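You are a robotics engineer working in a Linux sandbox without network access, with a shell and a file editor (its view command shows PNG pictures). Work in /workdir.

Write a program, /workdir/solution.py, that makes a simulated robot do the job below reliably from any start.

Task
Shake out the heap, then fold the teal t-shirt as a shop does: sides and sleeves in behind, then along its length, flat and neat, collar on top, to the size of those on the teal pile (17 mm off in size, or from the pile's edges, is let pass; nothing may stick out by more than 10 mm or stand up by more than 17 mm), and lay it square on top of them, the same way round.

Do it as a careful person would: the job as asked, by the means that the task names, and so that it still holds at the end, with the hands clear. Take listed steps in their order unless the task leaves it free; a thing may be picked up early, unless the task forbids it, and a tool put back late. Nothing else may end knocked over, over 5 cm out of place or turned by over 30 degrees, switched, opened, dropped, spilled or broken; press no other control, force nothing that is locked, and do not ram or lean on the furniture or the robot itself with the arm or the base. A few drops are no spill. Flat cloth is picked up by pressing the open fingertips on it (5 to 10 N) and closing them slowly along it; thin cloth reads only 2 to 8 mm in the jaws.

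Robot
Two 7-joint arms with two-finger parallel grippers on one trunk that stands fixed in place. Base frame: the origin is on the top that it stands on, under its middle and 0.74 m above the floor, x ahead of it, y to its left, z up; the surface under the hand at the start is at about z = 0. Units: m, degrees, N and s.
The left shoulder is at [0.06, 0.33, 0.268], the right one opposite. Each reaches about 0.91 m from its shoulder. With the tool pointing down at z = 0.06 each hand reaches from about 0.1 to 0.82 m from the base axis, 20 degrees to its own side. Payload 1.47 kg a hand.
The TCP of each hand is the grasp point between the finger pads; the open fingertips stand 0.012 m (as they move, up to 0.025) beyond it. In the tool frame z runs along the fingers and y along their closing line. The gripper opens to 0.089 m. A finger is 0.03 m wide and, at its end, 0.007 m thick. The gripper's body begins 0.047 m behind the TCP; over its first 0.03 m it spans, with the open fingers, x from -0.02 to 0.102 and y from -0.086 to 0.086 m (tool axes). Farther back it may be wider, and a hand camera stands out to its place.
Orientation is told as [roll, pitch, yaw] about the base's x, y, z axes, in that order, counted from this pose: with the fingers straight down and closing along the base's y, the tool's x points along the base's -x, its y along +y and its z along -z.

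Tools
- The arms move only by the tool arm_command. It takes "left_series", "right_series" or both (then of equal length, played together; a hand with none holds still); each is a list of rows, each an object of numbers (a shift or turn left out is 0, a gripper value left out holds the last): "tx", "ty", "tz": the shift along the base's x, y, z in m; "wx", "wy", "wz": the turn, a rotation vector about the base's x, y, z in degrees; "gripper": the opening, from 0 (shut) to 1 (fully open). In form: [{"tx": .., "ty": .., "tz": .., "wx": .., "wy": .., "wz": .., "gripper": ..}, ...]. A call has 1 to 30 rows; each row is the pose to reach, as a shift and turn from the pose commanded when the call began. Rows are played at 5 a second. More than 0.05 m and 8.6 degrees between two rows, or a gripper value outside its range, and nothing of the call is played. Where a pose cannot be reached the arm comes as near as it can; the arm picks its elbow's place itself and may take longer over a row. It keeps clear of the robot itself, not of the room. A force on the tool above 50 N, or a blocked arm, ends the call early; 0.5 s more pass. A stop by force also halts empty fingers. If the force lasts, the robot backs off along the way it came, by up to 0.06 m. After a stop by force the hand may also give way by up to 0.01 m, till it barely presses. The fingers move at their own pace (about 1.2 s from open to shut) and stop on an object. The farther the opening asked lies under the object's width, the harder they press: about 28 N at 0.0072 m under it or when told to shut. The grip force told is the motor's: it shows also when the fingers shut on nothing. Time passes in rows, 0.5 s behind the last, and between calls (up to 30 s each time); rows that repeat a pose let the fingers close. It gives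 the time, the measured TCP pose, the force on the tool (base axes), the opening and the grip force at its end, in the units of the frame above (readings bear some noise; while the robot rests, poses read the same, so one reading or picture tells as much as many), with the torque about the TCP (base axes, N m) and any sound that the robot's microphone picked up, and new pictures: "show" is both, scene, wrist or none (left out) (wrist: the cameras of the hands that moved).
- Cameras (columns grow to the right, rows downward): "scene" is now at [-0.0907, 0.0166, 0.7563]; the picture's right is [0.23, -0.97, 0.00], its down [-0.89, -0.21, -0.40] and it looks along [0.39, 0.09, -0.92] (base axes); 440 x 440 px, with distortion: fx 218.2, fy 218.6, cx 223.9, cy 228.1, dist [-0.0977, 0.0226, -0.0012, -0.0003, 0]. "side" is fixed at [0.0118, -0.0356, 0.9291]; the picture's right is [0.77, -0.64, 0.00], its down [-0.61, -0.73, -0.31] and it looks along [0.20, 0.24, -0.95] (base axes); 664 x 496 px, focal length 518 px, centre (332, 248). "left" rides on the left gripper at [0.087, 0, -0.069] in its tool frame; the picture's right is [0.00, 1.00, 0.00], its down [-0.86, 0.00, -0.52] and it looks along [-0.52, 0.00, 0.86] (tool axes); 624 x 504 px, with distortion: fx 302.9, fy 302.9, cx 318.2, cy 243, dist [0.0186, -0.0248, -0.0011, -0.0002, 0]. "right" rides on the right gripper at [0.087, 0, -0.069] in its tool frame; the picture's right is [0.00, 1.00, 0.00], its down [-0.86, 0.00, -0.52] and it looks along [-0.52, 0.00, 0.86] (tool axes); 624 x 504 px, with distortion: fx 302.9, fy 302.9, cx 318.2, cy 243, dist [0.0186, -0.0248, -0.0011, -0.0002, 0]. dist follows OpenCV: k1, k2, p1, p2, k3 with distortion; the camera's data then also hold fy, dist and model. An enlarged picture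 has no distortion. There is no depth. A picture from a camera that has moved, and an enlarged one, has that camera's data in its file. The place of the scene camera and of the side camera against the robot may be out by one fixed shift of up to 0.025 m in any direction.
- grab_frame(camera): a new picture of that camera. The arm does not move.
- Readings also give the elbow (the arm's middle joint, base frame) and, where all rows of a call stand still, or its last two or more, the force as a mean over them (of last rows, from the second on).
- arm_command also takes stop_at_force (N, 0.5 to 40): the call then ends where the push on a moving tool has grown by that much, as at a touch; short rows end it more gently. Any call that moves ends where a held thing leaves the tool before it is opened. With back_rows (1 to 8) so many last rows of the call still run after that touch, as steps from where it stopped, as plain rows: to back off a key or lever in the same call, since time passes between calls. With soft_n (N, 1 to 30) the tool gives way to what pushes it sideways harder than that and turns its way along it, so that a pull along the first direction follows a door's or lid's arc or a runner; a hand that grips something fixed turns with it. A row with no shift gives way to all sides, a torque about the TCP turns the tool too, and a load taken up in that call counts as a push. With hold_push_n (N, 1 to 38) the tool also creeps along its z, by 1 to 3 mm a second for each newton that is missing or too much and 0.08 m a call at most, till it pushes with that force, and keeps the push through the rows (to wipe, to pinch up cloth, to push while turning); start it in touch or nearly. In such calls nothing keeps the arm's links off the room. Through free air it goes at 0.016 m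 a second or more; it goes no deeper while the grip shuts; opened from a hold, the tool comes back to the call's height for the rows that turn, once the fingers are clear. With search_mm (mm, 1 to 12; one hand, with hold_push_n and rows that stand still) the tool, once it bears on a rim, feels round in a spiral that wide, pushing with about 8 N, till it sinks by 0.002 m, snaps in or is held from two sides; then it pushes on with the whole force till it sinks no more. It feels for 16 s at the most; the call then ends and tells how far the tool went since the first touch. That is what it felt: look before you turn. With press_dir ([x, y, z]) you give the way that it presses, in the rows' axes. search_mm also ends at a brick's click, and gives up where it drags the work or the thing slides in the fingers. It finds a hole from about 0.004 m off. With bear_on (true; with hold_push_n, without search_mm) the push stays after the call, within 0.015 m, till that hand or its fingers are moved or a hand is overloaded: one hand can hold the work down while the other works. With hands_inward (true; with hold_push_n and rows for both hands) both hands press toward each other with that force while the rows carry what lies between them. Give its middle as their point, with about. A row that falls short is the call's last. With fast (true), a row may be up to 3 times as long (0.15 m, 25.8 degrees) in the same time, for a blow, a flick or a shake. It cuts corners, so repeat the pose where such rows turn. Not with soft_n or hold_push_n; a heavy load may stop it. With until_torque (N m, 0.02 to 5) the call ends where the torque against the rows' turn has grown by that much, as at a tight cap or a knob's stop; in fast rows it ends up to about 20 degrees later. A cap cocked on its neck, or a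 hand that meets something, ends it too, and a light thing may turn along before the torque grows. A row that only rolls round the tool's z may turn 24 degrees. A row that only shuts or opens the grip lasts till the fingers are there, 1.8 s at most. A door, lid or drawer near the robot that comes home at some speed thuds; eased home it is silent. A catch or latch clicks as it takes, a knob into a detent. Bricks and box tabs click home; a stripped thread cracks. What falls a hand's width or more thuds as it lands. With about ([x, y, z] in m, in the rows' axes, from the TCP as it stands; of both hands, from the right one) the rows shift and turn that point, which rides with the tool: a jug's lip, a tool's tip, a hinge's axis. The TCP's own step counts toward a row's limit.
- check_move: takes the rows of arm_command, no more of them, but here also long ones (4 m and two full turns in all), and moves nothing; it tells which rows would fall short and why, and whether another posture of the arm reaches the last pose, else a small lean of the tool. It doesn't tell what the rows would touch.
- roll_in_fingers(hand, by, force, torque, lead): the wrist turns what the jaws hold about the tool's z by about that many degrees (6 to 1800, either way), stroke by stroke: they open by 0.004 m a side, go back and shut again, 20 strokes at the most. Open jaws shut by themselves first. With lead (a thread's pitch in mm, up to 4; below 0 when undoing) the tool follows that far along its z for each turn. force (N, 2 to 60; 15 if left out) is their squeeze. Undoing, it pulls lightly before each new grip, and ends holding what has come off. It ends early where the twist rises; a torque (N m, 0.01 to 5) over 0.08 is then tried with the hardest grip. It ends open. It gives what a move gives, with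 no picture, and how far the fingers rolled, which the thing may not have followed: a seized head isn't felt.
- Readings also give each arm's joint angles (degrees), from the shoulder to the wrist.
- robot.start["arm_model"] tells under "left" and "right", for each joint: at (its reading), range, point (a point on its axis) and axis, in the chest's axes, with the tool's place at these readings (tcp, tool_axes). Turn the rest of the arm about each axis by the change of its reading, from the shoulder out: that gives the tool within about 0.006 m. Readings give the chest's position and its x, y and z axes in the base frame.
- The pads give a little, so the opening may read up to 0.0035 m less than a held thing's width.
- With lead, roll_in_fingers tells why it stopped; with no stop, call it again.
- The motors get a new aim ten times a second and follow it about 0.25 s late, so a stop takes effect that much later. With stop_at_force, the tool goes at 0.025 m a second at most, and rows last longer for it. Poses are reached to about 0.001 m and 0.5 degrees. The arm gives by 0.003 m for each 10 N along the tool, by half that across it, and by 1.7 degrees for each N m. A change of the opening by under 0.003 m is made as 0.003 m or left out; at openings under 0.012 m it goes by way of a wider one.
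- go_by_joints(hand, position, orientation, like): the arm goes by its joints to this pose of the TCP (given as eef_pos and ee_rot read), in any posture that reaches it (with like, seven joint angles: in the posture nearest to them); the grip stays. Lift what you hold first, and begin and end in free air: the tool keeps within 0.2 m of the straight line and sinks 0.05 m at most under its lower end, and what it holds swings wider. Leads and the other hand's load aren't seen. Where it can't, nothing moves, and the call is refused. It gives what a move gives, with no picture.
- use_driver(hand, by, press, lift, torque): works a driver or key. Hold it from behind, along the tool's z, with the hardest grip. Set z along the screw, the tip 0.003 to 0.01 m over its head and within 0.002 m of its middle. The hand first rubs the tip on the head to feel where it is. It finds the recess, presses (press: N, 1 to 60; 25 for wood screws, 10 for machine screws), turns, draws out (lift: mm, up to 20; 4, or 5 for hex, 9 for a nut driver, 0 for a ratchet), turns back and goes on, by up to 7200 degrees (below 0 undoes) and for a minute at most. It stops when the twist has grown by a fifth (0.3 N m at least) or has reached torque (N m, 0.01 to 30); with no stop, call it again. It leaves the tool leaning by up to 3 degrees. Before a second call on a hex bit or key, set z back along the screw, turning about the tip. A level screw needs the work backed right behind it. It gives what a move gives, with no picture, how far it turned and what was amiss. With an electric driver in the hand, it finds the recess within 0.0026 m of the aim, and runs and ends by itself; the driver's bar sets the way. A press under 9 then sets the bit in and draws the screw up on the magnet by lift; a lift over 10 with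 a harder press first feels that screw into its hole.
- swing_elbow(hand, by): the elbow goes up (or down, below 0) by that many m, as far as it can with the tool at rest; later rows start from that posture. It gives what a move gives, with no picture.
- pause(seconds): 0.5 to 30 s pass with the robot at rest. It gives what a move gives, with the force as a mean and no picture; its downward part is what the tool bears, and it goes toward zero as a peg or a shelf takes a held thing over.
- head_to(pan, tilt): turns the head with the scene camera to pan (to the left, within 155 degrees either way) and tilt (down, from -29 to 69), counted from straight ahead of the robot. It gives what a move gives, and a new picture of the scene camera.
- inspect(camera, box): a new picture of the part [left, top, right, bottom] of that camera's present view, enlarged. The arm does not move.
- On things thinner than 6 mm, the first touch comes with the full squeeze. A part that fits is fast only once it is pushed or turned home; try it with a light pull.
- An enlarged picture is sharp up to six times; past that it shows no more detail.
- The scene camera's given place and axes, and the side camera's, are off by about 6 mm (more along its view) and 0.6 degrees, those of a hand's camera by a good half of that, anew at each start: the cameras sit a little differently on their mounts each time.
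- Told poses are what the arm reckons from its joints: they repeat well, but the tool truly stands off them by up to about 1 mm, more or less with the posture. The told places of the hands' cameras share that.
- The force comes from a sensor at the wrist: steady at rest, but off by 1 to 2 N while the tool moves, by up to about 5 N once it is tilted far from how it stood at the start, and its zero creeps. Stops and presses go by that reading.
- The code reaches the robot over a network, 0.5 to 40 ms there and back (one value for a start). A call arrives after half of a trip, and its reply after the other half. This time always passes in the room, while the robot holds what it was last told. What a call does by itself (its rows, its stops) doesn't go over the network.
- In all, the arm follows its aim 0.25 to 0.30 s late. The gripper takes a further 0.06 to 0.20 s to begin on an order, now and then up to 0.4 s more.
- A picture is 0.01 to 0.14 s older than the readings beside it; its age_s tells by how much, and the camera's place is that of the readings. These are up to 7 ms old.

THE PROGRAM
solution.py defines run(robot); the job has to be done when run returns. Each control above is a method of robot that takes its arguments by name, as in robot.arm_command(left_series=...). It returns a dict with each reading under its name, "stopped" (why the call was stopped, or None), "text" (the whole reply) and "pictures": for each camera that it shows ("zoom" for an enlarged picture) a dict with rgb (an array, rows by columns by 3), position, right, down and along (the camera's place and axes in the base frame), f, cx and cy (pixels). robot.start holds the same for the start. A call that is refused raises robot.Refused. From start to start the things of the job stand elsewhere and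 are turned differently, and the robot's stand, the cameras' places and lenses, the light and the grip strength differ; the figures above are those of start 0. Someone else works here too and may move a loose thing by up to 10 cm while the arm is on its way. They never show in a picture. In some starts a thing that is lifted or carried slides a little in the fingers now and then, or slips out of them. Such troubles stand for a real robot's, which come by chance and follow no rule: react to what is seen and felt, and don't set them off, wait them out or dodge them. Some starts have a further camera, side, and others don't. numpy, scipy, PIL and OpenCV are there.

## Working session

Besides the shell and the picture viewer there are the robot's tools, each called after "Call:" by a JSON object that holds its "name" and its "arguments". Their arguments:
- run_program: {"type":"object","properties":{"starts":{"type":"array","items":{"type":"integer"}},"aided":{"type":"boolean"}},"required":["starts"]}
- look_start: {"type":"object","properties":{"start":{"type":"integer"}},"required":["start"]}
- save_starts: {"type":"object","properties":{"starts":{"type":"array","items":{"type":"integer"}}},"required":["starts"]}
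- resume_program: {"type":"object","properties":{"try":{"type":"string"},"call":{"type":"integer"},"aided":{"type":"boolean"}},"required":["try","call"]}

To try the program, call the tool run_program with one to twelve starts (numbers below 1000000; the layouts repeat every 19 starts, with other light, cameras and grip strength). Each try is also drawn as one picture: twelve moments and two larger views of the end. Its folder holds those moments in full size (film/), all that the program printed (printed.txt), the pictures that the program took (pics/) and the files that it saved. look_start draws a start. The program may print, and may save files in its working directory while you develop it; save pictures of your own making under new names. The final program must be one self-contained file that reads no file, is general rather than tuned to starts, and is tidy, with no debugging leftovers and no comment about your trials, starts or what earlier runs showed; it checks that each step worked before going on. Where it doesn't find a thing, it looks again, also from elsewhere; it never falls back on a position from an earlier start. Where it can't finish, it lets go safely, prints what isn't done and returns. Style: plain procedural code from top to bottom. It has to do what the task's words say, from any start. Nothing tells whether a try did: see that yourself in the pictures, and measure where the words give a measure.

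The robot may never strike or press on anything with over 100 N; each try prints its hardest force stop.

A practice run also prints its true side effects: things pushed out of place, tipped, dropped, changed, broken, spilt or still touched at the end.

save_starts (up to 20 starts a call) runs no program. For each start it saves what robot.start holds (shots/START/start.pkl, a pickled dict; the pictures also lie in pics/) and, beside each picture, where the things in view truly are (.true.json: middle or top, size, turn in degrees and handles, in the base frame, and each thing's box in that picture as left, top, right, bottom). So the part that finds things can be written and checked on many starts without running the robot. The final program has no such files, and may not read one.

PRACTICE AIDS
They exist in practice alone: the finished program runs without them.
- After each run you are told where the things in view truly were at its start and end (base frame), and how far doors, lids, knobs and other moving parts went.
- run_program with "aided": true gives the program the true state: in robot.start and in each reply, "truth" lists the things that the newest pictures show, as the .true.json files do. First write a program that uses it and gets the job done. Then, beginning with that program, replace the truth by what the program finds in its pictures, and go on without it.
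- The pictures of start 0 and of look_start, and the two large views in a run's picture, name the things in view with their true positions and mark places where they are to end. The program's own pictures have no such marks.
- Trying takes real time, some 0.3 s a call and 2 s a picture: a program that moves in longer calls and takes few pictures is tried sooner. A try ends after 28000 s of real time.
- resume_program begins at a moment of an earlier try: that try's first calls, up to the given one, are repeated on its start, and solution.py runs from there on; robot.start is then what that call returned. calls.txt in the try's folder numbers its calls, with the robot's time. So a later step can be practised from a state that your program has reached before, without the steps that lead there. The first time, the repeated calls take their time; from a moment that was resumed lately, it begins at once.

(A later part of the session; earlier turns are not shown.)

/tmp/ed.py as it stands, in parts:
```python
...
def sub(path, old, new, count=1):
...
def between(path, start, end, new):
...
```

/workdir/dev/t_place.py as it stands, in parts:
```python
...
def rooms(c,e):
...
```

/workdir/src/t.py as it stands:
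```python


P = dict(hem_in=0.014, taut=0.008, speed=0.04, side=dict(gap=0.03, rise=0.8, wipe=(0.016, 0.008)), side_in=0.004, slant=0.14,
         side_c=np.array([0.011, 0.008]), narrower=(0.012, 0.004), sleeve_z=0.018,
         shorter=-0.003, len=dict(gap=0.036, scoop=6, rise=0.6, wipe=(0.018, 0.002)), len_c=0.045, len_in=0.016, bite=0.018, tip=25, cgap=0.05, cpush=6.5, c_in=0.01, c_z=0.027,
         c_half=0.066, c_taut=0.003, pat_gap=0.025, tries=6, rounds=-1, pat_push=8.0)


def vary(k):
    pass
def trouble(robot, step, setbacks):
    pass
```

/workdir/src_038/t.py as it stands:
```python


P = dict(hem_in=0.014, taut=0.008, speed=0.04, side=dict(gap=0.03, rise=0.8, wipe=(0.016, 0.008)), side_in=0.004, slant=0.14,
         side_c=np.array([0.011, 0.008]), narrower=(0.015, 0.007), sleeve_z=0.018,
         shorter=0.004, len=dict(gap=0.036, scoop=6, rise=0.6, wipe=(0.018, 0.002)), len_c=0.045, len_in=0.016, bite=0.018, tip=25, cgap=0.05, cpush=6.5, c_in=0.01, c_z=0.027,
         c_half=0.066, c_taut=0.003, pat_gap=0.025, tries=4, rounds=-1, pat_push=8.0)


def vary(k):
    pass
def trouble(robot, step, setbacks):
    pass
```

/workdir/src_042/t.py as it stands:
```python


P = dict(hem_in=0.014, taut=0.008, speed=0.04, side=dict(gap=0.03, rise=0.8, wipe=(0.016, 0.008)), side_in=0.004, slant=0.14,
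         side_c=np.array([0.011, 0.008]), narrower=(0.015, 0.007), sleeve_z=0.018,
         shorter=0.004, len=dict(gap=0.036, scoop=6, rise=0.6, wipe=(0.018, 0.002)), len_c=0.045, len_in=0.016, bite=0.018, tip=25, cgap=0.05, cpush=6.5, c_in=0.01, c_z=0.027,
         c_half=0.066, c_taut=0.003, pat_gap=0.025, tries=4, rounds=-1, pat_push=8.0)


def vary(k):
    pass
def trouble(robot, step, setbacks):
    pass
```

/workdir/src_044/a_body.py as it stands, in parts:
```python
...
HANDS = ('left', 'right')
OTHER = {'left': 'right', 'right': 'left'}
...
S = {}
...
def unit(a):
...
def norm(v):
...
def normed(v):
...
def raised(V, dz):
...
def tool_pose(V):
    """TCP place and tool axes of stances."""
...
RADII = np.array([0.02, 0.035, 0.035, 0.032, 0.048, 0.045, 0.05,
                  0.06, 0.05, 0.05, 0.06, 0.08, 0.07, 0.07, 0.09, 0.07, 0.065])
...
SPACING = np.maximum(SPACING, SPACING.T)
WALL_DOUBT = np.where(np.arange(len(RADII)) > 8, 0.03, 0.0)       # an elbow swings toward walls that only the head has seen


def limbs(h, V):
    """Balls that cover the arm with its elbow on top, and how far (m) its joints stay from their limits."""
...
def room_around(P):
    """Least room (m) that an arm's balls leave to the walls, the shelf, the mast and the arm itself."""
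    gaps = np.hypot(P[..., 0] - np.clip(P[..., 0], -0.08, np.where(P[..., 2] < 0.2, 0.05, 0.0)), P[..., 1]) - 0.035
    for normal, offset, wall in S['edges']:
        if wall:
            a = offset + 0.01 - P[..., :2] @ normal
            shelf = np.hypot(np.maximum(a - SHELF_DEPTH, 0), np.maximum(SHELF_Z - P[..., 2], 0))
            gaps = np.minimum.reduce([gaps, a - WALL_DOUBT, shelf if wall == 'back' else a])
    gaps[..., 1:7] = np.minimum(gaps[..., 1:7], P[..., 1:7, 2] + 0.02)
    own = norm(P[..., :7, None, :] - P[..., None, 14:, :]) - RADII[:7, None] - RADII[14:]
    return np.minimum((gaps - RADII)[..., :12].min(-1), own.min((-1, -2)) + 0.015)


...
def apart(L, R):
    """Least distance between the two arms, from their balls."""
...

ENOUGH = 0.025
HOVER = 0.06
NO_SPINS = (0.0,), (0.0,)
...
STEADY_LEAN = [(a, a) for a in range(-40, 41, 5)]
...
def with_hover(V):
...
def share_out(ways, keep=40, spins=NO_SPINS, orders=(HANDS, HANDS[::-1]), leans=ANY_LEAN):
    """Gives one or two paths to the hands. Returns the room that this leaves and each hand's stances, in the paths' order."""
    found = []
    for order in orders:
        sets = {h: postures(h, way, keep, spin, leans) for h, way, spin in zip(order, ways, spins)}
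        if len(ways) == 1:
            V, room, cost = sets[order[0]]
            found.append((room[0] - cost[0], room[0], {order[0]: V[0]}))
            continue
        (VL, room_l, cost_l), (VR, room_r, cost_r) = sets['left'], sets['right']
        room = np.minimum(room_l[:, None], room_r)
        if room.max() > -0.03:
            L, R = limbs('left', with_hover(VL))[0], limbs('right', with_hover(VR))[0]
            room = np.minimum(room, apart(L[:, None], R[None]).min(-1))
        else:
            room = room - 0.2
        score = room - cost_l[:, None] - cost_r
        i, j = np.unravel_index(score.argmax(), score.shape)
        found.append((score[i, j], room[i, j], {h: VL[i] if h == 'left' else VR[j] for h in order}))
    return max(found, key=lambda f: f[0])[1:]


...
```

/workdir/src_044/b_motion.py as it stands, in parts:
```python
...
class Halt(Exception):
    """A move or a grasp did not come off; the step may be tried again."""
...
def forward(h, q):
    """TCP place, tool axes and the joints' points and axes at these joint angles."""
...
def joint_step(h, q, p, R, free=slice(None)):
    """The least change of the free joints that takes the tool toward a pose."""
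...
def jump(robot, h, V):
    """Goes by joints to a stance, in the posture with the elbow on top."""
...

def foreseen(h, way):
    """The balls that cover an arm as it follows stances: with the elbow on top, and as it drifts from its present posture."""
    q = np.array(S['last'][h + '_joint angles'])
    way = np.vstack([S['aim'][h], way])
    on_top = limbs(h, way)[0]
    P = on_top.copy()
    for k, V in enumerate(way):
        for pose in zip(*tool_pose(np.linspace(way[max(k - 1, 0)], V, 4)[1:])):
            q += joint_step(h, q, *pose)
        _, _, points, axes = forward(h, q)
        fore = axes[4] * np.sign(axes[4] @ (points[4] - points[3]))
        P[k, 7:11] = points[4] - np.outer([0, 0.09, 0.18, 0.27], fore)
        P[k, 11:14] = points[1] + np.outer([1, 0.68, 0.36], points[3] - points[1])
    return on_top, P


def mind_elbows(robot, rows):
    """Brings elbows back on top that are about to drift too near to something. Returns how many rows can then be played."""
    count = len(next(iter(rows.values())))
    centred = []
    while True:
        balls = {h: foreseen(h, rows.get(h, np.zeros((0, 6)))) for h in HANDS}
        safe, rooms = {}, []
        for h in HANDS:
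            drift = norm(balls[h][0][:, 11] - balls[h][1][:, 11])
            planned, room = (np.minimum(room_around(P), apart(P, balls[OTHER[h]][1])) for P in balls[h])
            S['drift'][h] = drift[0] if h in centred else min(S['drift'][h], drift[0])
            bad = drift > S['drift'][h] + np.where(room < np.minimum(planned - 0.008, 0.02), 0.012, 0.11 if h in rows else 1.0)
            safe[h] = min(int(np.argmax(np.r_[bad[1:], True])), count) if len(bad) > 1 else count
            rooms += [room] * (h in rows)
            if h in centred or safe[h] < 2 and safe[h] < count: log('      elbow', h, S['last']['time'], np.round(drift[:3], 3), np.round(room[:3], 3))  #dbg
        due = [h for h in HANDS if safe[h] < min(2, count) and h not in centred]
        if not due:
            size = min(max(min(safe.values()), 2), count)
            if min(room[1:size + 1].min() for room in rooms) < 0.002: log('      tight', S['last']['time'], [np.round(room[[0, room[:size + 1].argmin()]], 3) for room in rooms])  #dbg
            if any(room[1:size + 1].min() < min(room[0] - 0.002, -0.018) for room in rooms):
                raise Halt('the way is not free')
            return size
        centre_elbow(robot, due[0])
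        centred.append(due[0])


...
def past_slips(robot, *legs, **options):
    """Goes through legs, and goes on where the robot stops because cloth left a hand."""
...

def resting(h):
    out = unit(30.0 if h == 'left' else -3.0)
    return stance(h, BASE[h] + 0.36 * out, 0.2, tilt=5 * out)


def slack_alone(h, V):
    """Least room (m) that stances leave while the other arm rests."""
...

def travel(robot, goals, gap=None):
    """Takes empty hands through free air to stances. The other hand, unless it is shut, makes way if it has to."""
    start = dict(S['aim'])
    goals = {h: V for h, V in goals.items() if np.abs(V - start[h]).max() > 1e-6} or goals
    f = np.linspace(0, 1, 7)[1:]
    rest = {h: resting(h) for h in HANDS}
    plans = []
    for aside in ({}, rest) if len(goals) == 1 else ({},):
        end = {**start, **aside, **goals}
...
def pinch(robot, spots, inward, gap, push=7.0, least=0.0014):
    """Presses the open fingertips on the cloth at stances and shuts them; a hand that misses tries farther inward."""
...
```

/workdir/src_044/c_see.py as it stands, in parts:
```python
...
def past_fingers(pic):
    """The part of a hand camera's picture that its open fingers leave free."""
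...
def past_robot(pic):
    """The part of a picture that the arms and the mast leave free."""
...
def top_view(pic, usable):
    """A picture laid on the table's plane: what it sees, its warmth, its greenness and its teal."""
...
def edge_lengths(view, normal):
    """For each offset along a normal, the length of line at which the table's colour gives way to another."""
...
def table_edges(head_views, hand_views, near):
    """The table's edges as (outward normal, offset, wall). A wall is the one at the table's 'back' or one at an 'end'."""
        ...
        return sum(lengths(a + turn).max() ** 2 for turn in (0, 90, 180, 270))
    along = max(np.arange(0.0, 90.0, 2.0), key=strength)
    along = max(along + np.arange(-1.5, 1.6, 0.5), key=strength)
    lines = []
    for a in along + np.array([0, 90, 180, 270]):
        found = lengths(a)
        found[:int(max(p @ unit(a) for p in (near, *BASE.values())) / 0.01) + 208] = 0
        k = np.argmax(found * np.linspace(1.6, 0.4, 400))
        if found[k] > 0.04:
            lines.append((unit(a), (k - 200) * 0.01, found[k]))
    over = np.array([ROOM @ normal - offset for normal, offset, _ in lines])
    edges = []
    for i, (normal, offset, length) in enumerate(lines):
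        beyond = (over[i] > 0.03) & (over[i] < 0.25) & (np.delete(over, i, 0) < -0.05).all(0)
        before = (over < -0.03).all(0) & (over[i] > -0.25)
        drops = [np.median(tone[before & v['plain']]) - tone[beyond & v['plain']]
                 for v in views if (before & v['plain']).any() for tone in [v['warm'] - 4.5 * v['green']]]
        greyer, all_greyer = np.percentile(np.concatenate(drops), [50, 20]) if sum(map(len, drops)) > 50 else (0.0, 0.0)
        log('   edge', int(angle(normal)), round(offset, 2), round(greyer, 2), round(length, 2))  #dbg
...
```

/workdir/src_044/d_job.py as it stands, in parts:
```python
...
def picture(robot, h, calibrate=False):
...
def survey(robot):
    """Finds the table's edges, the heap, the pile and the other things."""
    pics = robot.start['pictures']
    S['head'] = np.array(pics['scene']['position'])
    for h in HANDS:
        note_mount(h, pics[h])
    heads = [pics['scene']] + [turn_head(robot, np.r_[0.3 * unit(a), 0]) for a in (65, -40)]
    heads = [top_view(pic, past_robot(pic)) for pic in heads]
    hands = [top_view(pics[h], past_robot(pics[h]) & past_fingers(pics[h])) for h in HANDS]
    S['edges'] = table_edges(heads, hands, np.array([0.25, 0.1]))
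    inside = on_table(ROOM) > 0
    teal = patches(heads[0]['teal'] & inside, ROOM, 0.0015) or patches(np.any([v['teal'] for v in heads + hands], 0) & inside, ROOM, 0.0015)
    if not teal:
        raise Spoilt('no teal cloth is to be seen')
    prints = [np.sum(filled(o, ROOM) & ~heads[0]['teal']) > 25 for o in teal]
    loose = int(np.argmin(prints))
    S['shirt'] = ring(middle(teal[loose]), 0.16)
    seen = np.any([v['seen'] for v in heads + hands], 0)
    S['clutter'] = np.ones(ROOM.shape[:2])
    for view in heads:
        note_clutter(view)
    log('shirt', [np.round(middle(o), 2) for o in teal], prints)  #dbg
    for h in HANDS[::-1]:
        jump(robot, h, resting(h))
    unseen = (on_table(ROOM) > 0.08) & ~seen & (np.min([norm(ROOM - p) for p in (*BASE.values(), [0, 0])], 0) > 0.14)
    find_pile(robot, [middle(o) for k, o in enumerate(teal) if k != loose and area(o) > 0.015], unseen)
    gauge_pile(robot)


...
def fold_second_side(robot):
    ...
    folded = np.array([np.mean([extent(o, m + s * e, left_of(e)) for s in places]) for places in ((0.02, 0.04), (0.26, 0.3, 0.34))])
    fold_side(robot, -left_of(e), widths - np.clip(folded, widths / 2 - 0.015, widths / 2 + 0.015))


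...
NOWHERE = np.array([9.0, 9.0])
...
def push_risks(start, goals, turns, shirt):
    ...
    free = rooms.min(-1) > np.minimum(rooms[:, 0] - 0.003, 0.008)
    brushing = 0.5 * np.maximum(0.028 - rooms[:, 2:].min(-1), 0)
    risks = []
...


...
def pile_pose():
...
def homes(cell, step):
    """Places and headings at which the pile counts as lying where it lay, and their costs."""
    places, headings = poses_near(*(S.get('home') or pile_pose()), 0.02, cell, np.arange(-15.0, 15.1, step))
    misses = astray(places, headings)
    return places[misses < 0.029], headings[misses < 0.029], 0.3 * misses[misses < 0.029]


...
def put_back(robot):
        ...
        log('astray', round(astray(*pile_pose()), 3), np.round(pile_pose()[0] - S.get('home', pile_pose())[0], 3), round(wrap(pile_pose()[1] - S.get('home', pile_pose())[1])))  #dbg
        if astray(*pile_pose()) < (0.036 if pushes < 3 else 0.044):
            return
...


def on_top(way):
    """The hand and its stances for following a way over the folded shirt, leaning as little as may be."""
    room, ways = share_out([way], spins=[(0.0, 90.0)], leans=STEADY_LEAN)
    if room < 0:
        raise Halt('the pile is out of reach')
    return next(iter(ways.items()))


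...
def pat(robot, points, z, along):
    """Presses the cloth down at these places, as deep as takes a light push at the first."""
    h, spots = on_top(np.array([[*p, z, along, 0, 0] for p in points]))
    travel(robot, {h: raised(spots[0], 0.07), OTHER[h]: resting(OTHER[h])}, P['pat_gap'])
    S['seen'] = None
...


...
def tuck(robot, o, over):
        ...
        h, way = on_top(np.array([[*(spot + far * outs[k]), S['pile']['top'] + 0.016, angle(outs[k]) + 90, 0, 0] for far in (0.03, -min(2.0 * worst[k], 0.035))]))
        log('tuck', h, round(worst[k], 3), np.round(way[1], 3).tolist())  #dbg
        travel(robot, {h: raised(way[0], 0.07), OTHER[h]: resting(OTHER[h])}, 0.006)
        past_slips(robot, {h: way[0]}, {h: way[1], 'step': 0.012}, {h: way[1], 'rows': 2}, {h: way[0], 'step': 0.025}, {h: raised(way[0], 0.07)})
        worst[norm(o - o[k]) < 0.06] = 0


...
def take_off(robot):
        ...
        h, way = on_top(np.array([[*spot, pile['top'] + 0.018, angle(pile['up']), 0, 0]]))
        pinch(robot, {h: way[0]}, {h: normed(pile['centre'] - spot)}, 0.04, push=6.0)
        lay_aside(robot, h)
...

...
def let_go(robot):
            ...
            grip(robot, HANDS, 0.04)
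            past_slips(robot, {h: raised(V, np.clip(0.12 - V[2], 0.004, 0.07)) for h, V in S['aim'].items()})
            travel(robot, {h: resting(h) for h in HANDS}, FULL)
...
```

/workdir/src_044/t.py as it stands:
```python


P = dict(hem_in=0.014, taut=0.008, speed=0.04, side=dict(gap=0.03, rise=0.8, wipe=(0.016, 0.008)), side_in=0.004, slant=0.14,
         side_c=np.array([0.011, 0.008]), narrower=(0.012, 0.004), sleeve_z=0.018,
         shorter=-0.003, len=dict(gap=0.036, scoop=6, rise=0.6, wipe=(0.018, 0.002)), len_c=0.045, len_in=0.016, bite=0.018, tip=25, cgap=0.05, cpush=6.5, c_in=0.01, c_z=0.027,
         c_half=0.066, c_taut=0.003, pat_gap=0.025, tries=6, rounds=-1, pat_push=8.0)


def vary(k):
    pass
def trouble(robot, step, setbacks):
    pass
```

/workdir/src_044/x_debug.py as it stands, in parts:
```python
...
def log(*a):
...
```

```bash
cd /workdir; cat > dev/e15.py <<'E'
import sys,glob,re,numpy as np
np.set_printoptions(linewidth=200)
def nums(s): return [float(x) for x in re.findall(r'-?\d+\.\d*(?:e-?\d+)?',s)]
for run in sys.argv[1:]:
  for d in sorted(glob.glob(f'runs/{run}_*')):
    L=open(d+'/log.txt').read()
    for part in L.split('== fold_first_side')[1:]:
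        part=part.split('== make_room')[0]
        if '== fold_length' not in part: continue
        a,b=part.split('== fold_second_side')[:2]
        sa=[nums(l) for l in a.split('\n') if l.startswith('side')]; sb=[nums(l) for l in b.split('\n') if l.startswith('side')]
        st=[nums(l) for l in b.split('\n') if l.startswith('strip')]; pk=[nums(l) for l in b.split('\n') if l.startswith('packet')]
        f=lambda x:' '.join('%4d'%round(1000*v) for v in x)
        first=np.array(sa[-1][2:9])[[0,3,5]]; first_abs=first+np.interp([.02,.2,.32],(.03,.32),sa[-1][:2])
        print(d[5:8],d[14:],len(sa),len(sb),'1st err',f(first),'| moved',f(np.array(sb[-1][9:12])-first_abs),'| 2nd err',f(np.array(sb[-1][2:9])[[0,3,5]]),'| strip',f(st[0][:6]) if st else '','| pk',f(pk[0][:3]) if pk else '')
E
python3 dev/e15.py 042 043 044
```

```text
042 102 2 2 1st err   11    5   -1 | moved  -10   -5   -3 | 2nd err    5    5    1 | strip  164  174  175  174  175  173 | pk  225  185  911
042 104 2 2 1st err    9    2   -3 | moved   -7   -4   -8 | 2nd err    1    2    0 | strip  168  174  176  170  172  172 | pk  218  183  886
042 105 2 2 1st err    8    0   -4 | moved  -11   -9  -11 | 2nd err    7   -2   -5 | strip  170  170  166  164  166  164 | pk  217  172  910
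042 97 2 2 1st err  -14   -2   -6 | moved   -4   -3    1 | 2nd err    6   -3   -6 | strip  169  180  174  168  173  175 | pk  226  184  919
042 98 2 2 1st err    7   -2   -9 | moved  -14   -9  -11 | 2nd err    2    1    2 | strip  163  174  172  171  176  173 | pk 
043 107 2 2 1st err    5    0   -4 | moved  -12   -6   -3 | 2nd err   17    8    3 | strip  180  184  182  180  184  186 | pk  223  186  913
043 109 2 2 1st err    2    0   -1 | moved  -15   -9   -7 | 2nd err   10    2    1 | strip  170  174  172  172  178  176 | pk  221  179  925
043 111 2 2 1st err   10   12    7 | moved  -17  -14  -13 | 2nd err   11    2    0 | strip  170  174  173  170  172  170 | pk  221  173  929
043 114 2 2 1st err    5   -2  -15 | moved   -9   -6   -5 | 2nd err    9    4    6 | strip  172  181  180  180  181  179 | pk  220  186  906
043 116 2 2 1st err   -8    4    1 | moved   -6   -5   -5 | 2nd err   11   -1   -4 | strip  173  175  174  166  169  170 | pk  214  185  899
043 117 2 2 1st err   11    9    4 | moved  -13   -8   -8 | 2nd err   -5   -6   -9 | strip  160  176  172  170  170  168 | pk  219  177  907
043 119 2 2 1st err    3   -1   -5 | moved  -10   -4   -4 | 2nd err    9    3   -3 | strip  178  182  184  180  180  178 | pk  224  184  919
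043 120 2 2 1st err   -3   -5  -10 | moved   -1    2    5 | 2nd err    5    1   -3 | strip  180  186  185  184  186  184 | pk  208  193  907
043 121 2 2 1st err  -20   -1   -9 | moved   -3   -1    0 | 2nd err   11    0    5 | strip  170  182  183  176  181  177 | pk  222  188  893
043 123 2 2 1st err    8    3   -2 | moved  -14   -7   -6 | 2nd err   11    2   -5 | strip  173  178  176  176  174  174 | pk  218  181  933
043 124 2 2 1st err   12    6    3 | moved  -14   -8   -6 | 2nd err   10    2   -3 | strip  170  176  174  172  176  174 | pk  223  178  930
043 125 2 2 1st err   12   10   11 | moved   -8   -4   -3 | 2nd err    4    0   -5 | strip  172  175  173  172  176  174 | pk  219  188  895
044 127 2 2 1st err    4    3    0 | moved   -9  -10   -8 | 2nd err    4   -3   -7 | strip  170  171  168  166  168  172 | pk  231  173  930
044 129 2 2 1st err  -11   -4   -7 | moved    1    5    6 | 2nd err    4    0   -4 | strip  181  185  190  185  187  190 | pk  226  195  894
044 131 2 2 1st err    4   -1   -2 | moved   -8   -7   -7 | 2nd err    8   -2   -5 | strip  172  172  168  166  170  170 | pk  233  177  915
044 133 2 2 1st err    6   -2  -10 | moved  -10   -2   -1 | 2nd err   11    5   -4 | strip  164  176  178  170  172  168 | pk  226  177  921
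044 134 2 2 1st err   12    4    0 | moved   -9   -4   -3 | 2nd err   12    3    1 | strip  175  173  176  176  178  176 | pk  228  182  923
044 135 2 2 1st err   -1    3    2 | moved   -8   -5   -4 | 2nd err   14    3    3 | strip  177  177  177  175  180  178 | pk  225  185  918
044 137 2 2 1st err   -4   -2   -7 | moved  -10   -4   -4 | 2nd err    8    2   -3 | strip  171  174  178  174  174  169 | pk  238  182  916
044 138 2 2 1st err   15   11    8 | moved  -22  -13  -10 | 2nd err   16    1   -7 | strip  168  172  169  168  168  166 | pk  239  175  908
044 139 2 2 1st err    2    5    2 | moved  -13   -7   -7 | 2nd err   12   -1   -5 | strip  172  178  174  174  172  176 | pk  230  187  894
044 140 2 2 1st err   15   -1   -5 | moved  -10   -4   -5 | 2nd err   11    3   -3 | strip  176  177  174  173  174  174 | pk  227  184  920
044 141 2 2 1st err    8    0   -5 | moved   -8   -3   -2 | 2nd err    8    2   -2 | strip  173  180  176  178  178  175 | pk  228  187  901
```

```bash
cd /workdir; python3 - <<'E'
exec(open('/tmp/ed.py').read())
# walls
sub(A,"WALL_DOUBT = np.where(np.arange(len(RADII)) > 8, 0.03, 0.0)       # an elbow swings toward walls that only the head has seen\n",
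 "ELBOW_BULGE = np.where(np.arange(len(RADII)) > 8, 0.02, 0.0)\n")
sub(A,"gaps = np.minimum.reduce([gaps, a - WALL_DOUBT, shelf if wall == 'back' else a])","gaps = np.minimum(gaps, np.minimum(a - ELBOW_BULGE, shelf) if wall == 'back' else a)")
sub(C,"""        if found[k] > 0.04:
            lines.append((unit(a), (k - 200) * 0.01, found[k]))
""","""        exact = sum(edge_lengths(v, unit(a)) for v in views if not v['rough']) * (np.abs(np.arange(400) - k) < 7)
        log('   fine', int(a), (k - 200) * 0.01, (exact.argmax() - 200) * 0.01, round(exact.max(), 2))  #dbg
        if found[k] > 0.04:
            lines.append((unit(a), ((exact.argmax() if exact.max() > 0.15 else k) - 200) * 0.01, found[k]))
""")
sub(D,"""    S['edges'] = table_edges(heads""","""    for h in HANDS[::-1]:
        jump(robot, h, raised(resting(h), 0.12))
    for h in HANDS:
        pic = picture(robot, h, calibrate=True)
        hands.append(top_view(pic, past_robot(pic) & past_fingers(pic)))
    S['edges'] = table_edges(heads""")
sub(D,"""    for h in HANDS[::-1]:
        jump(robot, h, resting(h))
    unseen""","""    if P.get('only'): raise KeyboardInterrupt  #dbg
    unseen""")
sub(D,"np.clip(0.12 - V[2], 0.004, 0.07)","np.clip(0.12 - V[2], -0.004, 0.07)")
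# elbow
between(B,"def foreseen(h, way):","def mind_elbows",'''def foreseen(h, way):
    """The balls that cover an arm as it follows stances, with the elbow on top and as it drifts from its present posture, and how far it drifts."""
    q, limits = np.array(S['last'][h + '_joint angles']), np.transpose(S['model'][h]['range'])
    way = np.vstack([S['aim'][h], way])
    on_top = limbs(h, way)[0]
    P, drift = on_top.copy(), np.zeros(len(way))
    for k, V in enumerate(way):
        for pose in zip(*tool_pose(np.linspace(way[max(k - 1, 0)], V, 4)[1:])):
            q = np.clip(q + joint_step(h, q, *pose), *limits)
        _, _, points, axes = forward(h, q)
        fore = axes[4] * np.sign(axes[4] @ (points[4] - points[3]))
        P[k, 7:11] = points[4] - np.outer([0, 0.09, 0.18, 0.27], fore)
        P[k, 11:14] = points[1] + np.outer([1, 0.68, 0.36], points[3] - points[1])
        drift[k] = norm(P[k, 11] - on_top[k, 11]) + 0.004 * max(abs(q[2]) - 50, 0)
    return on_top, P, drift


''')
sub(B,"""            drift = norm(balls[h][0][:, 11] - balls[h][1][:, 11])
            planned, room = (np.minimum(room_around(P), apart(P, balls[OTHER[h]][1])) for P in balls[h])
""","""            drift = balls[h][2]
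            planned, room = (np.minimum(room_around(P), apart(P, balls[OTHER[h]][1])) for P in balls[h][:2])
""")
sub(B,"np.round(drift[:3], 3), np.round(room[:3], 3))  #dbg","np.round(drift[:3], 3), np.round(room[:3], 3), np.round(S['last'][h + '_joint angles'][:3]))  #dbg")
# one hand with the other at rest
sub(A,"""            V, room, cost = sets[order[0]]
            found.append((room[0] - cost[0], room[0], {order[0]: V[0]}))
""","""            V, room, cost = sets[order[0]]
            room = np.minimum(room, slack_alone(order[0], with_hover(V)).min(1))
            k = np.argmax(room - cost)
            found.append((room[k] - cost[k], room[k], {order[0]: V[k]}))
""")
s=open(B).read(); i=s.index("def resting(h):"); j=s.index("def travel(")
block=s[i:j]; open(B,'w').write(s[:i]+s[j:])
sub(A,"ENOUGH = 0.025\n",block+"ENOUGH = 0.025\n")
sub(D,'''leaning as little as may be."""
    room, ways = share_out([way], spins=[(0.0, 90.0)], leans=STEADY_LEAN)
    if room < 0:
        raise Halt('the pile is out of reach')
    return next(iter(ways.items()))''','''leaning as little as may be. No hand if there is no room."""
    room, ways = share_out([way], spins=[(0.0, 90.0)], leans=STEADY_LEAN)
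    return next(iter(ways.items())) if room > 0 else (None, None)''')
sub(D,"""    travel(robot, {h: raised(spots[0], 0.07), OTHER""","""    if not h:
        for p in points if len(points) > 1 else ():
            pat(robot, [p], z, along)
        return
    travel(robot, {h: raised(spots[0], 0.07), OTHER""")
between(D,"        log('tuck', h,","        worst[norm(o - o[k])","""        log('tuck', h, round(worst[k], 3), np.round(spot, 3).tolist())  #dbg
        if h:
            travel(robot, {h: raised(way[0], 0.07), OTHER[h]: resting(OTHER[h])}, 0.006)
            past_slips(robot, {h: way[0]}, {h: way[1], 'step': 0.012}, {h: way[1], 'rows': 2}, {h: way[0], 'step': 0.025}, {h: raised(way[0], 0.07)})
""")
sub(D,"""        pinch(robot, {h: way[0]}, {h: normed(pile['centre'] - spot)}""","""        if not h:
            raise Halt('the pile is out of reach')
        pinch(robot, {h: way[0]}, {h: normed(pile['centre'] - spot)}""")
# keep off the base
sub(D,"brushing = 0.5 * np.maximum(0.028 - rooms[:, 2:].min(-1), 0)","brushing = 0.5 * np.maximum((0.04 if shirt is NOWHERE else 0.028) - rooms[:, 2:].min(-1), 0)")
sub(D,"pile_pose()), 0.02, cell, np.arange(-15.0, 15.1, step))","pile_pose()), cell * round(0.028 / cell), cell, np.arange(-15.0, 15.1, step))")
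sub(D,"return places[misses < 0.029], headings[misses < 0.029], 0.3 * misses[misses < 0.029]","return places[misses < 0.031], headings[misses < 0.031], 0.3 * misses[misses < 0.031]")
sub(D,"(0.036 if pushes < 3 else 0.044)","(0.04 if pushes < 3 else 0.046)")
# width
sub(D,"widths - np.clip(folded, widths / 2 - 0.015, widths / 2 + 0.015))","widths / 2 + 0.004 - 0.6 * np.clip(folded - widths / 2, -0.02, 0.02))")
sub('src/t.py',"shorter=-0.003","shorter=0.001")
E
cat dev/e5.py | head -40; sh mk.sh; python3 dev/fake.py 0 -1 | grep -E '!!|ROOM|calls|Trace|Error|^push|astray|elbow|tight'; python3 dev/fake.py 1 1 | grep -E '!!|ROOM|calls|Trace|Error|^push|astray|elbow|tight'
```

```text
import numpy as np, pickle, sys, time
g={}; exec(open('/workdir/solution.py').read(),g); globals().update(g); g['log']=lambda *a:0
np.set_printoptions(precision=3,suppress=True)
EA=[(unit(a),o,w) for a,o,w in ((0.,.72,'back'),(180.,.08,False),(-90.,.46,'end'))]
EB=[(unit(a),o,w) for a,o,w in ((45,1.05,'end'),(135,.41,'back'),(-135,.35,False),(-45,.4,False))]
PILES={0:((.129,.545),-15),3:((.089,.508),-5),9:((.147,.539),19),10:((.14,.526),-6),11:((.098,.528),-27),12:((.135,.53),0),14:((.134,.551),-4),15:((.132,.504),6),16:((.104,.534),31),5:((.044,.517),0),6:((.094,.557),-8),13:((.097,.555),16),17:((.198,.565),2),18:((.119,.527),-28),
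 1:((.264,-.012),154),2:((.222,-.096),149),4:((.273,-.025),145),7:((.219,-.092),155),8:((.258,-.039),120)}
def setup(k):
    c,a=PILES[k]; A=c[1]>.3; S.pop('home',0)
    S['edges']=EA if A else EB; S['sign']=-1 if A else 1; S['piled']=S['pushed']=False; S['last']=dict(time=0)
    S['pile']=dict(centre=np.array(c),up=unit(float(a)),length=.229,width=.189,top=.034)
    S['clutter']=norm(ROOM-[.28,.79])-.08 if A else np.ones(ROOM.shape[:2])
    return (np.array([.41,0]),unit(180.)) if A else (np.array([.49,.272]),unit(-10.))
if __name__=='__main__':
  g['log']=lambda *a:print('   ',*a[:-1]) if a[0]=='push' else 0
  for k in map(int,sys.argv[1:]):
    fold,e=setup(k); t=time.time(); c,a=pile_pose(); print(k,c,round(a))
    def push(robot,h,way):
        S.setdefault('home',pile_pose()); S['pile'].update(centre=S['plan'][0],up=unit(S['plan'][1]))
    g['push_pile']=push; goals=None
    for _ in range(4):
        r=carrying_way(fold,e,.214,S['pile']['centre'],S['pile']['up'])[0]
        if r>.004: break
        goals=goals or landings(fold,e,.214); push(0,*next_push(*goals,fold+.107*e))
    t2=time.time(); S['piled']=True; put_back(None)
    print('    carry %.3f'%r,goals and len(goals[0]),'astray %.3f'%astray(*pile_pose()),'%.1fs %.1fs'%(t2-t,time.time()-t2))
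      elbow left 7.5 [0.093 0.125 0.157] [0.151 0.139 0.129] [-36. -37. -24.]
      elbow left 10.5 [0.    0.025 0.049] [0.109 0.103 0.102] [-69. -33.   0.]
      elbow left 11.6 [0.081 0.116 0.15 ] [0.079 0.061 0.049] [-74. -39. -19.]
      elbow left 14.6 [0.    0.03  0.059] [0.102 0.094 0.091] [-100.  -36.    0.]
astray 0.0 [0. 0.] 0
      elbow left 19.8 [0.079 0.103 0.127] [0.022 0.016 0.016] [-75. -52.  12.]
      elbow left 22.8 [0.    0.023 0.046] [0.059 0.061 0.067] [-54. -50.   0.]
      elbow left 24.3 [0.104 0.127 0.152] [0.088 0.094 0.103] [-36. -52.  15.]
      elbow left 27.3 [0.    0.021 0.045] [0.119 0.113 0.113] [ -9. -50.   0.]
      elbow left 28.8 [0.106 0.116 0.126] [0.117 0.124 0.134] [  9. -51.  15.]
      elbow left 31.8 [0.    0.009 0.018] [0.117 0.124 0.134] [ 37. -48.   0.]
      elbow left 52.8 [0.106 0.115 0.115] [0.11  0.117 0.118] [-26. -27.  45.]
      elbow left 57.0 [0.    0.004 0.004] [0.11  0.118 0.118] [ 27. -18.   0.]
      elbow right 150.0 [0.008 0.015 0.023] [0.02  0.014 0.01 ] [ 51. -19.  -5.]
      elbow right 153.0 [0.    0.007 0.014] [0.026 0.021 0.018] [ 46. -19.   0.]
      elbow right 153.9 [0.014 0.022 0.032] [0.018 0.009 0.002] [ 44. -21.  -8.]
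      elbow right 156.9 [0.    0.007 0.016] [0.029 0.022 0.017] [ 36. -20.   0.]
      elbow right 157.8 [0.016 0.024 0.033] [0.017 0.013 0.01 ] [ 34. -23.  -8.]
      elbow right 160.8 [0.    0.008 0.016] [0.031 0.028 0.026] [ 26. -23.   0.]
      elbow left 161.9 [0.086 0.103 0.118] [0.212 0.218 0.226] [ 26. -30. -33.]
      elbow right 161.9 [0.026 0.035 0.045] [0.021 0.017 0.013] [ 23. -25. -11.]
      elbow left 164.9 [0.    0.012 0.023] [0.203 0.204 0.205] [ -9. -25.   0.]
      elbow right 164.9 [0.026 0.035 0.045] [0.021 0.017 0.013] [ 23. -25. -11.]
      elbow left 167.9 [0.    0.012 0.023] [0.203 0.204 0.205] [ -9. -25.   0.]
      elbow right 167.9 [0.    0.009 0.017] [0.046 0.043 0.04 ] [ 11. -24.   0.]
push left room 0.01 risk 0.0497 via [0.36  0.427] -39 fingers [-0.115  0.028] [-0. 11.] 173.9
      elbow left 173.9 [0.102 0.109 0.115] [0.15  0.139 0.128] [-36. -37. -25.]
      elbow left 176.9 [0.    0.004 0.008] [0.107 0.101 0.096] [-72. -33.   0.]
      elbow left 188.4 [0.106 0.122 0.139] [0.074 0.07  0.068] [-51. -42.  26.]
      elbow left 191.4 [0.    0.013 0.028] [0.158 0.161 0.167] [-20. -38.   0.]
push left room 0.031 risk 0.0369  [0.395 0.292] -15 fingers [-0.074  0.073] [-65.  13.] 192.5
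      elbow right 215.9 [0.064 0.074 0.085] [ 0.026  0.006 -0.016] [ 97.  28. -33.]
      elbow right 220.1 [0.001 0.002 0.003] [0.068 0.053 0.04 ] [67. 25.  0.]
      elbow left 226.0 [0.109 0.129 0.148] [0.113 0.116 0.119] [-18. -51.  20.]
      elbow right 226.0 [0.019 0.029 0.04 ] [0.042 0.025 0.011] [ 43. -11. -19.]
      elbow left 229.0 [0.    0.018 0.036] [0.113 0.116 0.119] [  9. -48.   0.]
      elbow right 229.0 [0.019 0.029 0.04 ] [0.042 0.025 0.011] [ 43. -11. -19.]
      elbow left 232.0 [0.    0.018 0.036] [0.113 0.116 0.119] [  9. -48.   0.]
      elbow right 232.0 [0.    0.004 0.01 ] [0.059 0.049 0.041] [ 24. -11.   0.]
      elbow left 252.7 [0.099 0.112 0.125] [0.136 0.133 0.132] [  4. -44.  22.]
      elbow left 255.7 [0.   0.01 0.02] [0.136 0.133 0.132] [ 33. -40.   0.]
astray 0.356 [ 0.276 -0.225] -8
push left room 0.004 risk 0.0128 via [0.426 0.352] -46 fingers [-0.028 -0.093] [90. 14.] 285.6
      ROOM [-0.006  0.051  0.463] 294.79999999999995 ['drag', 'push_pile', 'shove', 'past_slips', 'glide']
      elbow left 297.0 [0.11  0.118 0.127] [0.135 0.141 0.147] [ 34. -45. -29.]
      elbow left 300.0 [0.    0.008 0.016] [0.135 0.141 0.147] [  5. -41.   0.]
astray 0.352 [ 0.305 -0.165] -40
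push left room 0.023 risk 0.0021  [0.12  0.517] -9 fingers [0.115 0.   ] [-180.   14.] 301.9
astray 0.01 [0.005 0.008] -2
 calls 152 cpu 22.353939287000003
astray 0.0 [0. 0.] 0
      tight 20.9 [array([ 0.025, -0.003]), array([ 0.025, -0.003])]
      ROOM [ 0.025  0.029 -0.003] 20.9 ['work', 'lay', 'spread', 'hold_up', 'glide']
      tight 55.7 [array([0.035, 0.002]), array([0.185, 0.101])]
      elbow left 57.6 [0.088 0.1   0.09 ] [0.02  0.012 0.024] [  3. -35. -24.]
      elbow left 61.8 [0.    0.007 0.004] [0.025 0.028 0.025] [-30. -31.   0.]
      elbow right 93.0 [0.101 0.114 0.125] [0.093 0.099 0.101] [37. 72. 47.]
      elbow right 97.2 [0.    0.002 0.004] [0.085 0.086 0.088] [64. 62.  0.]
      elbow right 127.7 [0.047 0.05 ] [0.021 0.006] [ 91.  32. -24.]
      elbow right 130.7 [0. 0.] [0.04  0.033] [71. 29.  0.]
      elbow left 156.1 [0.109 0.11  0.112] [0.033 0.033 0.033] [-16. -38.  26.]
      elbow left 160.3 [0.    0.001 0.002] [0.019 0.02  0.022] [ 22. -34.   0.]
astray 0.0 [0. 0.] 0
 calls 106 cpu 10.559041065
```

```bash
cd /workdir; sed -i 's/\.214/.226/g; s/fold+\.107/fold+.113/' dev/e5.py; (python3 dev/e5.py 0 3 5 6 9 10 11 > /tmp/o1 &  python3 dev/e5.py 12 13 14 15 16 17 18 > /tmp/o2; wait); cat /tmp/o1 /tmp/o2 | cut -c1-130
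```

```text
0 [0.129 0.545] -15
    push left room 0.01 risk 0.0263  [0.479 0.22 ] -60 fingers [-0.114  0.028] [-0. 15.]
    push left room 0.029 risk 0.0028  [0.129 0.545] -15 fingers [0.114 0.   ] [-180.   15.]
    carry 0.014 39 astray 0.000 8.8s 1.1s
3 [0.089 0.508] -5
    push left room 0.013 risk 0.046  [0.489 0.208] -60 fingers [-0.096  0.054] [-25.   3.]
    push left room 0.009 risk 0.0096  [0.089 0.528] -10 fingers [0.114 0.   ] [-180.   16.]
    carry 0.008 36 astray 0.021 8.0s 0.9s
5 [0.044 0.517] 0
    push left room 0.009 risk 0.0425  [0.519 0.192] -75 fingers [-0.114  0.028] [-0. 12.]
    push left room 0.022 risk 0.009  [0.054 0.527] 0 fingers [0.114 0.028] [-180.   17.]
    carry 0.010 30 astray 0.014 6.8s 0.8s
6 [0.094 0.557] -8
    push left room 0.026 risk 0.0275  [0.469 0.257] -45 fingers [-0.096  0.054] [-25.   9.]
    push left room 0.013 risk 0.0045  [0.094 0.557] -8 fingers [ 0.114 -0.028] [-180.    8.]
    carry 0.012 35 astray 0.000 7.4s 1.0s
9 [0.147 0.539] 19
    push left room 0.028 risk 0.0242  [0.447 0.339] -15 fingers [-0.074  0.076] [-65.  15.]
    push left room 0.015 risk 0.0096  [0.147 0.559] 9 fingers [ 0.083 -0.063] [135.  14.]
    carry 0.017 46 astray 0.025 8.8s 0.9s
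10 [0.14  0.526] -6
    push left room 0.016 risk 0.0279  [0.465 0.251] -45 fingers [-0.096  0.054] [-25.  12.]
    push left room 0.027 risk 0.0072  [0.14  0.526] -16 fingers [0.114 0.   ] [-180.   10.]
    carry 0.013 43 astray 0.015 8.9s 1.1s
11 [0.098 0.528] -27
    push left room 0.007 risk 0.0356  [0.473 0.228] -60 fingers [-0.114  0.028] [-0.  7.]
    push left room 0.011 risk 0.0052  [0.098 0.528] -22 fingers [0.114 0.028] [-180.   14.]
    carry 0.011 40 astray 0.007 8.1s 1.0s
12 [0.135 0.53 ] 0
    push left room 0.024 risk 0.0285  [0.485 0.23 ] -60 fingers [-0.096  0.054] [-25.  11.]
    push left room 0.036 risk 0.0036  [0.135 0.53 ] 0 fingers [ 0.114 -0.028] [-180.    9.]
    carry 0.010 47 astray 0.000 10.0s 0.9s
13 [0.097 0.555] 16
    push left room 0.015 risk 0.0286  [0.472 0.255] -30 fingers [-0.083  0.063] [-45.  20.]
    push left room 0.013 risk 0.0096  [0.107 0.575] 16 fingers [ 0.083 -0.063] [135.  13.]
    carry 0.025 46 astray 0.022 8.7s 1.0s
14 [0.134 0.551] -4
    push left room 0.013 risk 0.0252  [0.459 0.301] -15 fingers [-0.083  0.063] [-45.  14.]
    push left room 0.01 risk 0.0107  [0.154 0.561] 1 fingers [ 0.083 -0.063] [135.  16.]
    carry 0.024 43 astray 0.024 9.1s 0.9s
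15 [0.132 0.504] 6
    push left room 0.008 risk 0.0338  [0.482 0.229] -60 fingers [-0.096  0.054] [-25.  12.]
    push left room 0.038 risk 0.0108  [0.132 0.524] -4 fingers [0.114 0.   ] [-180.   12.]
    carry 0.013 34 astray 0.025 7.3s 1.0s
16 [0.104 0.534] 31
    push left room 0.018 risk 0.0357  [0.479 0.259] -30 fingers [-0.074  0.076] [-65.  18.]
    push left room 0.022 risk 0.017  [0.104 0.564] 26 fingers [ 0.083 -0.063] [135.  15.]
    carry 0.024 47 astray 0.031 9.0s 0.8s
17 [0.198 0.565] 2
    push left room 0.016 risk 0.0124  [0.373 0.29 ] -15 fingers [-0.074  0.076] [-65.  13.]
    push left room 0.035 risk 0.0018  [0.198 0.565] 2 fingers [ 0.083 -0.063] [135.  12.]
    carry 0.024 42 astray 0.000 8.9s 0.8s
18 [0.119 0.527] -28
    push left room 0.009 risk 0.0327  [0.469 0.227] -60 fingers [-0.114  0.028] [-0.  8.]
    push left room 0.012 risk 0.0026  [0.119 0.527] -28 fingers [0.114 0.028] [-180.   15.]
    carry 0.010 45 astray 0.000 8.1s 0.9s
```

```bash
cd /workdir; sed -i 's/raise KeyboardInterrupt/raise SystemError/' src/d_job.py; sed -i 's/tries=6,/tries=6, only=1,/' src/t.py; sh mk.sh; grep -c only=1 solution.py
```

```text
1
```

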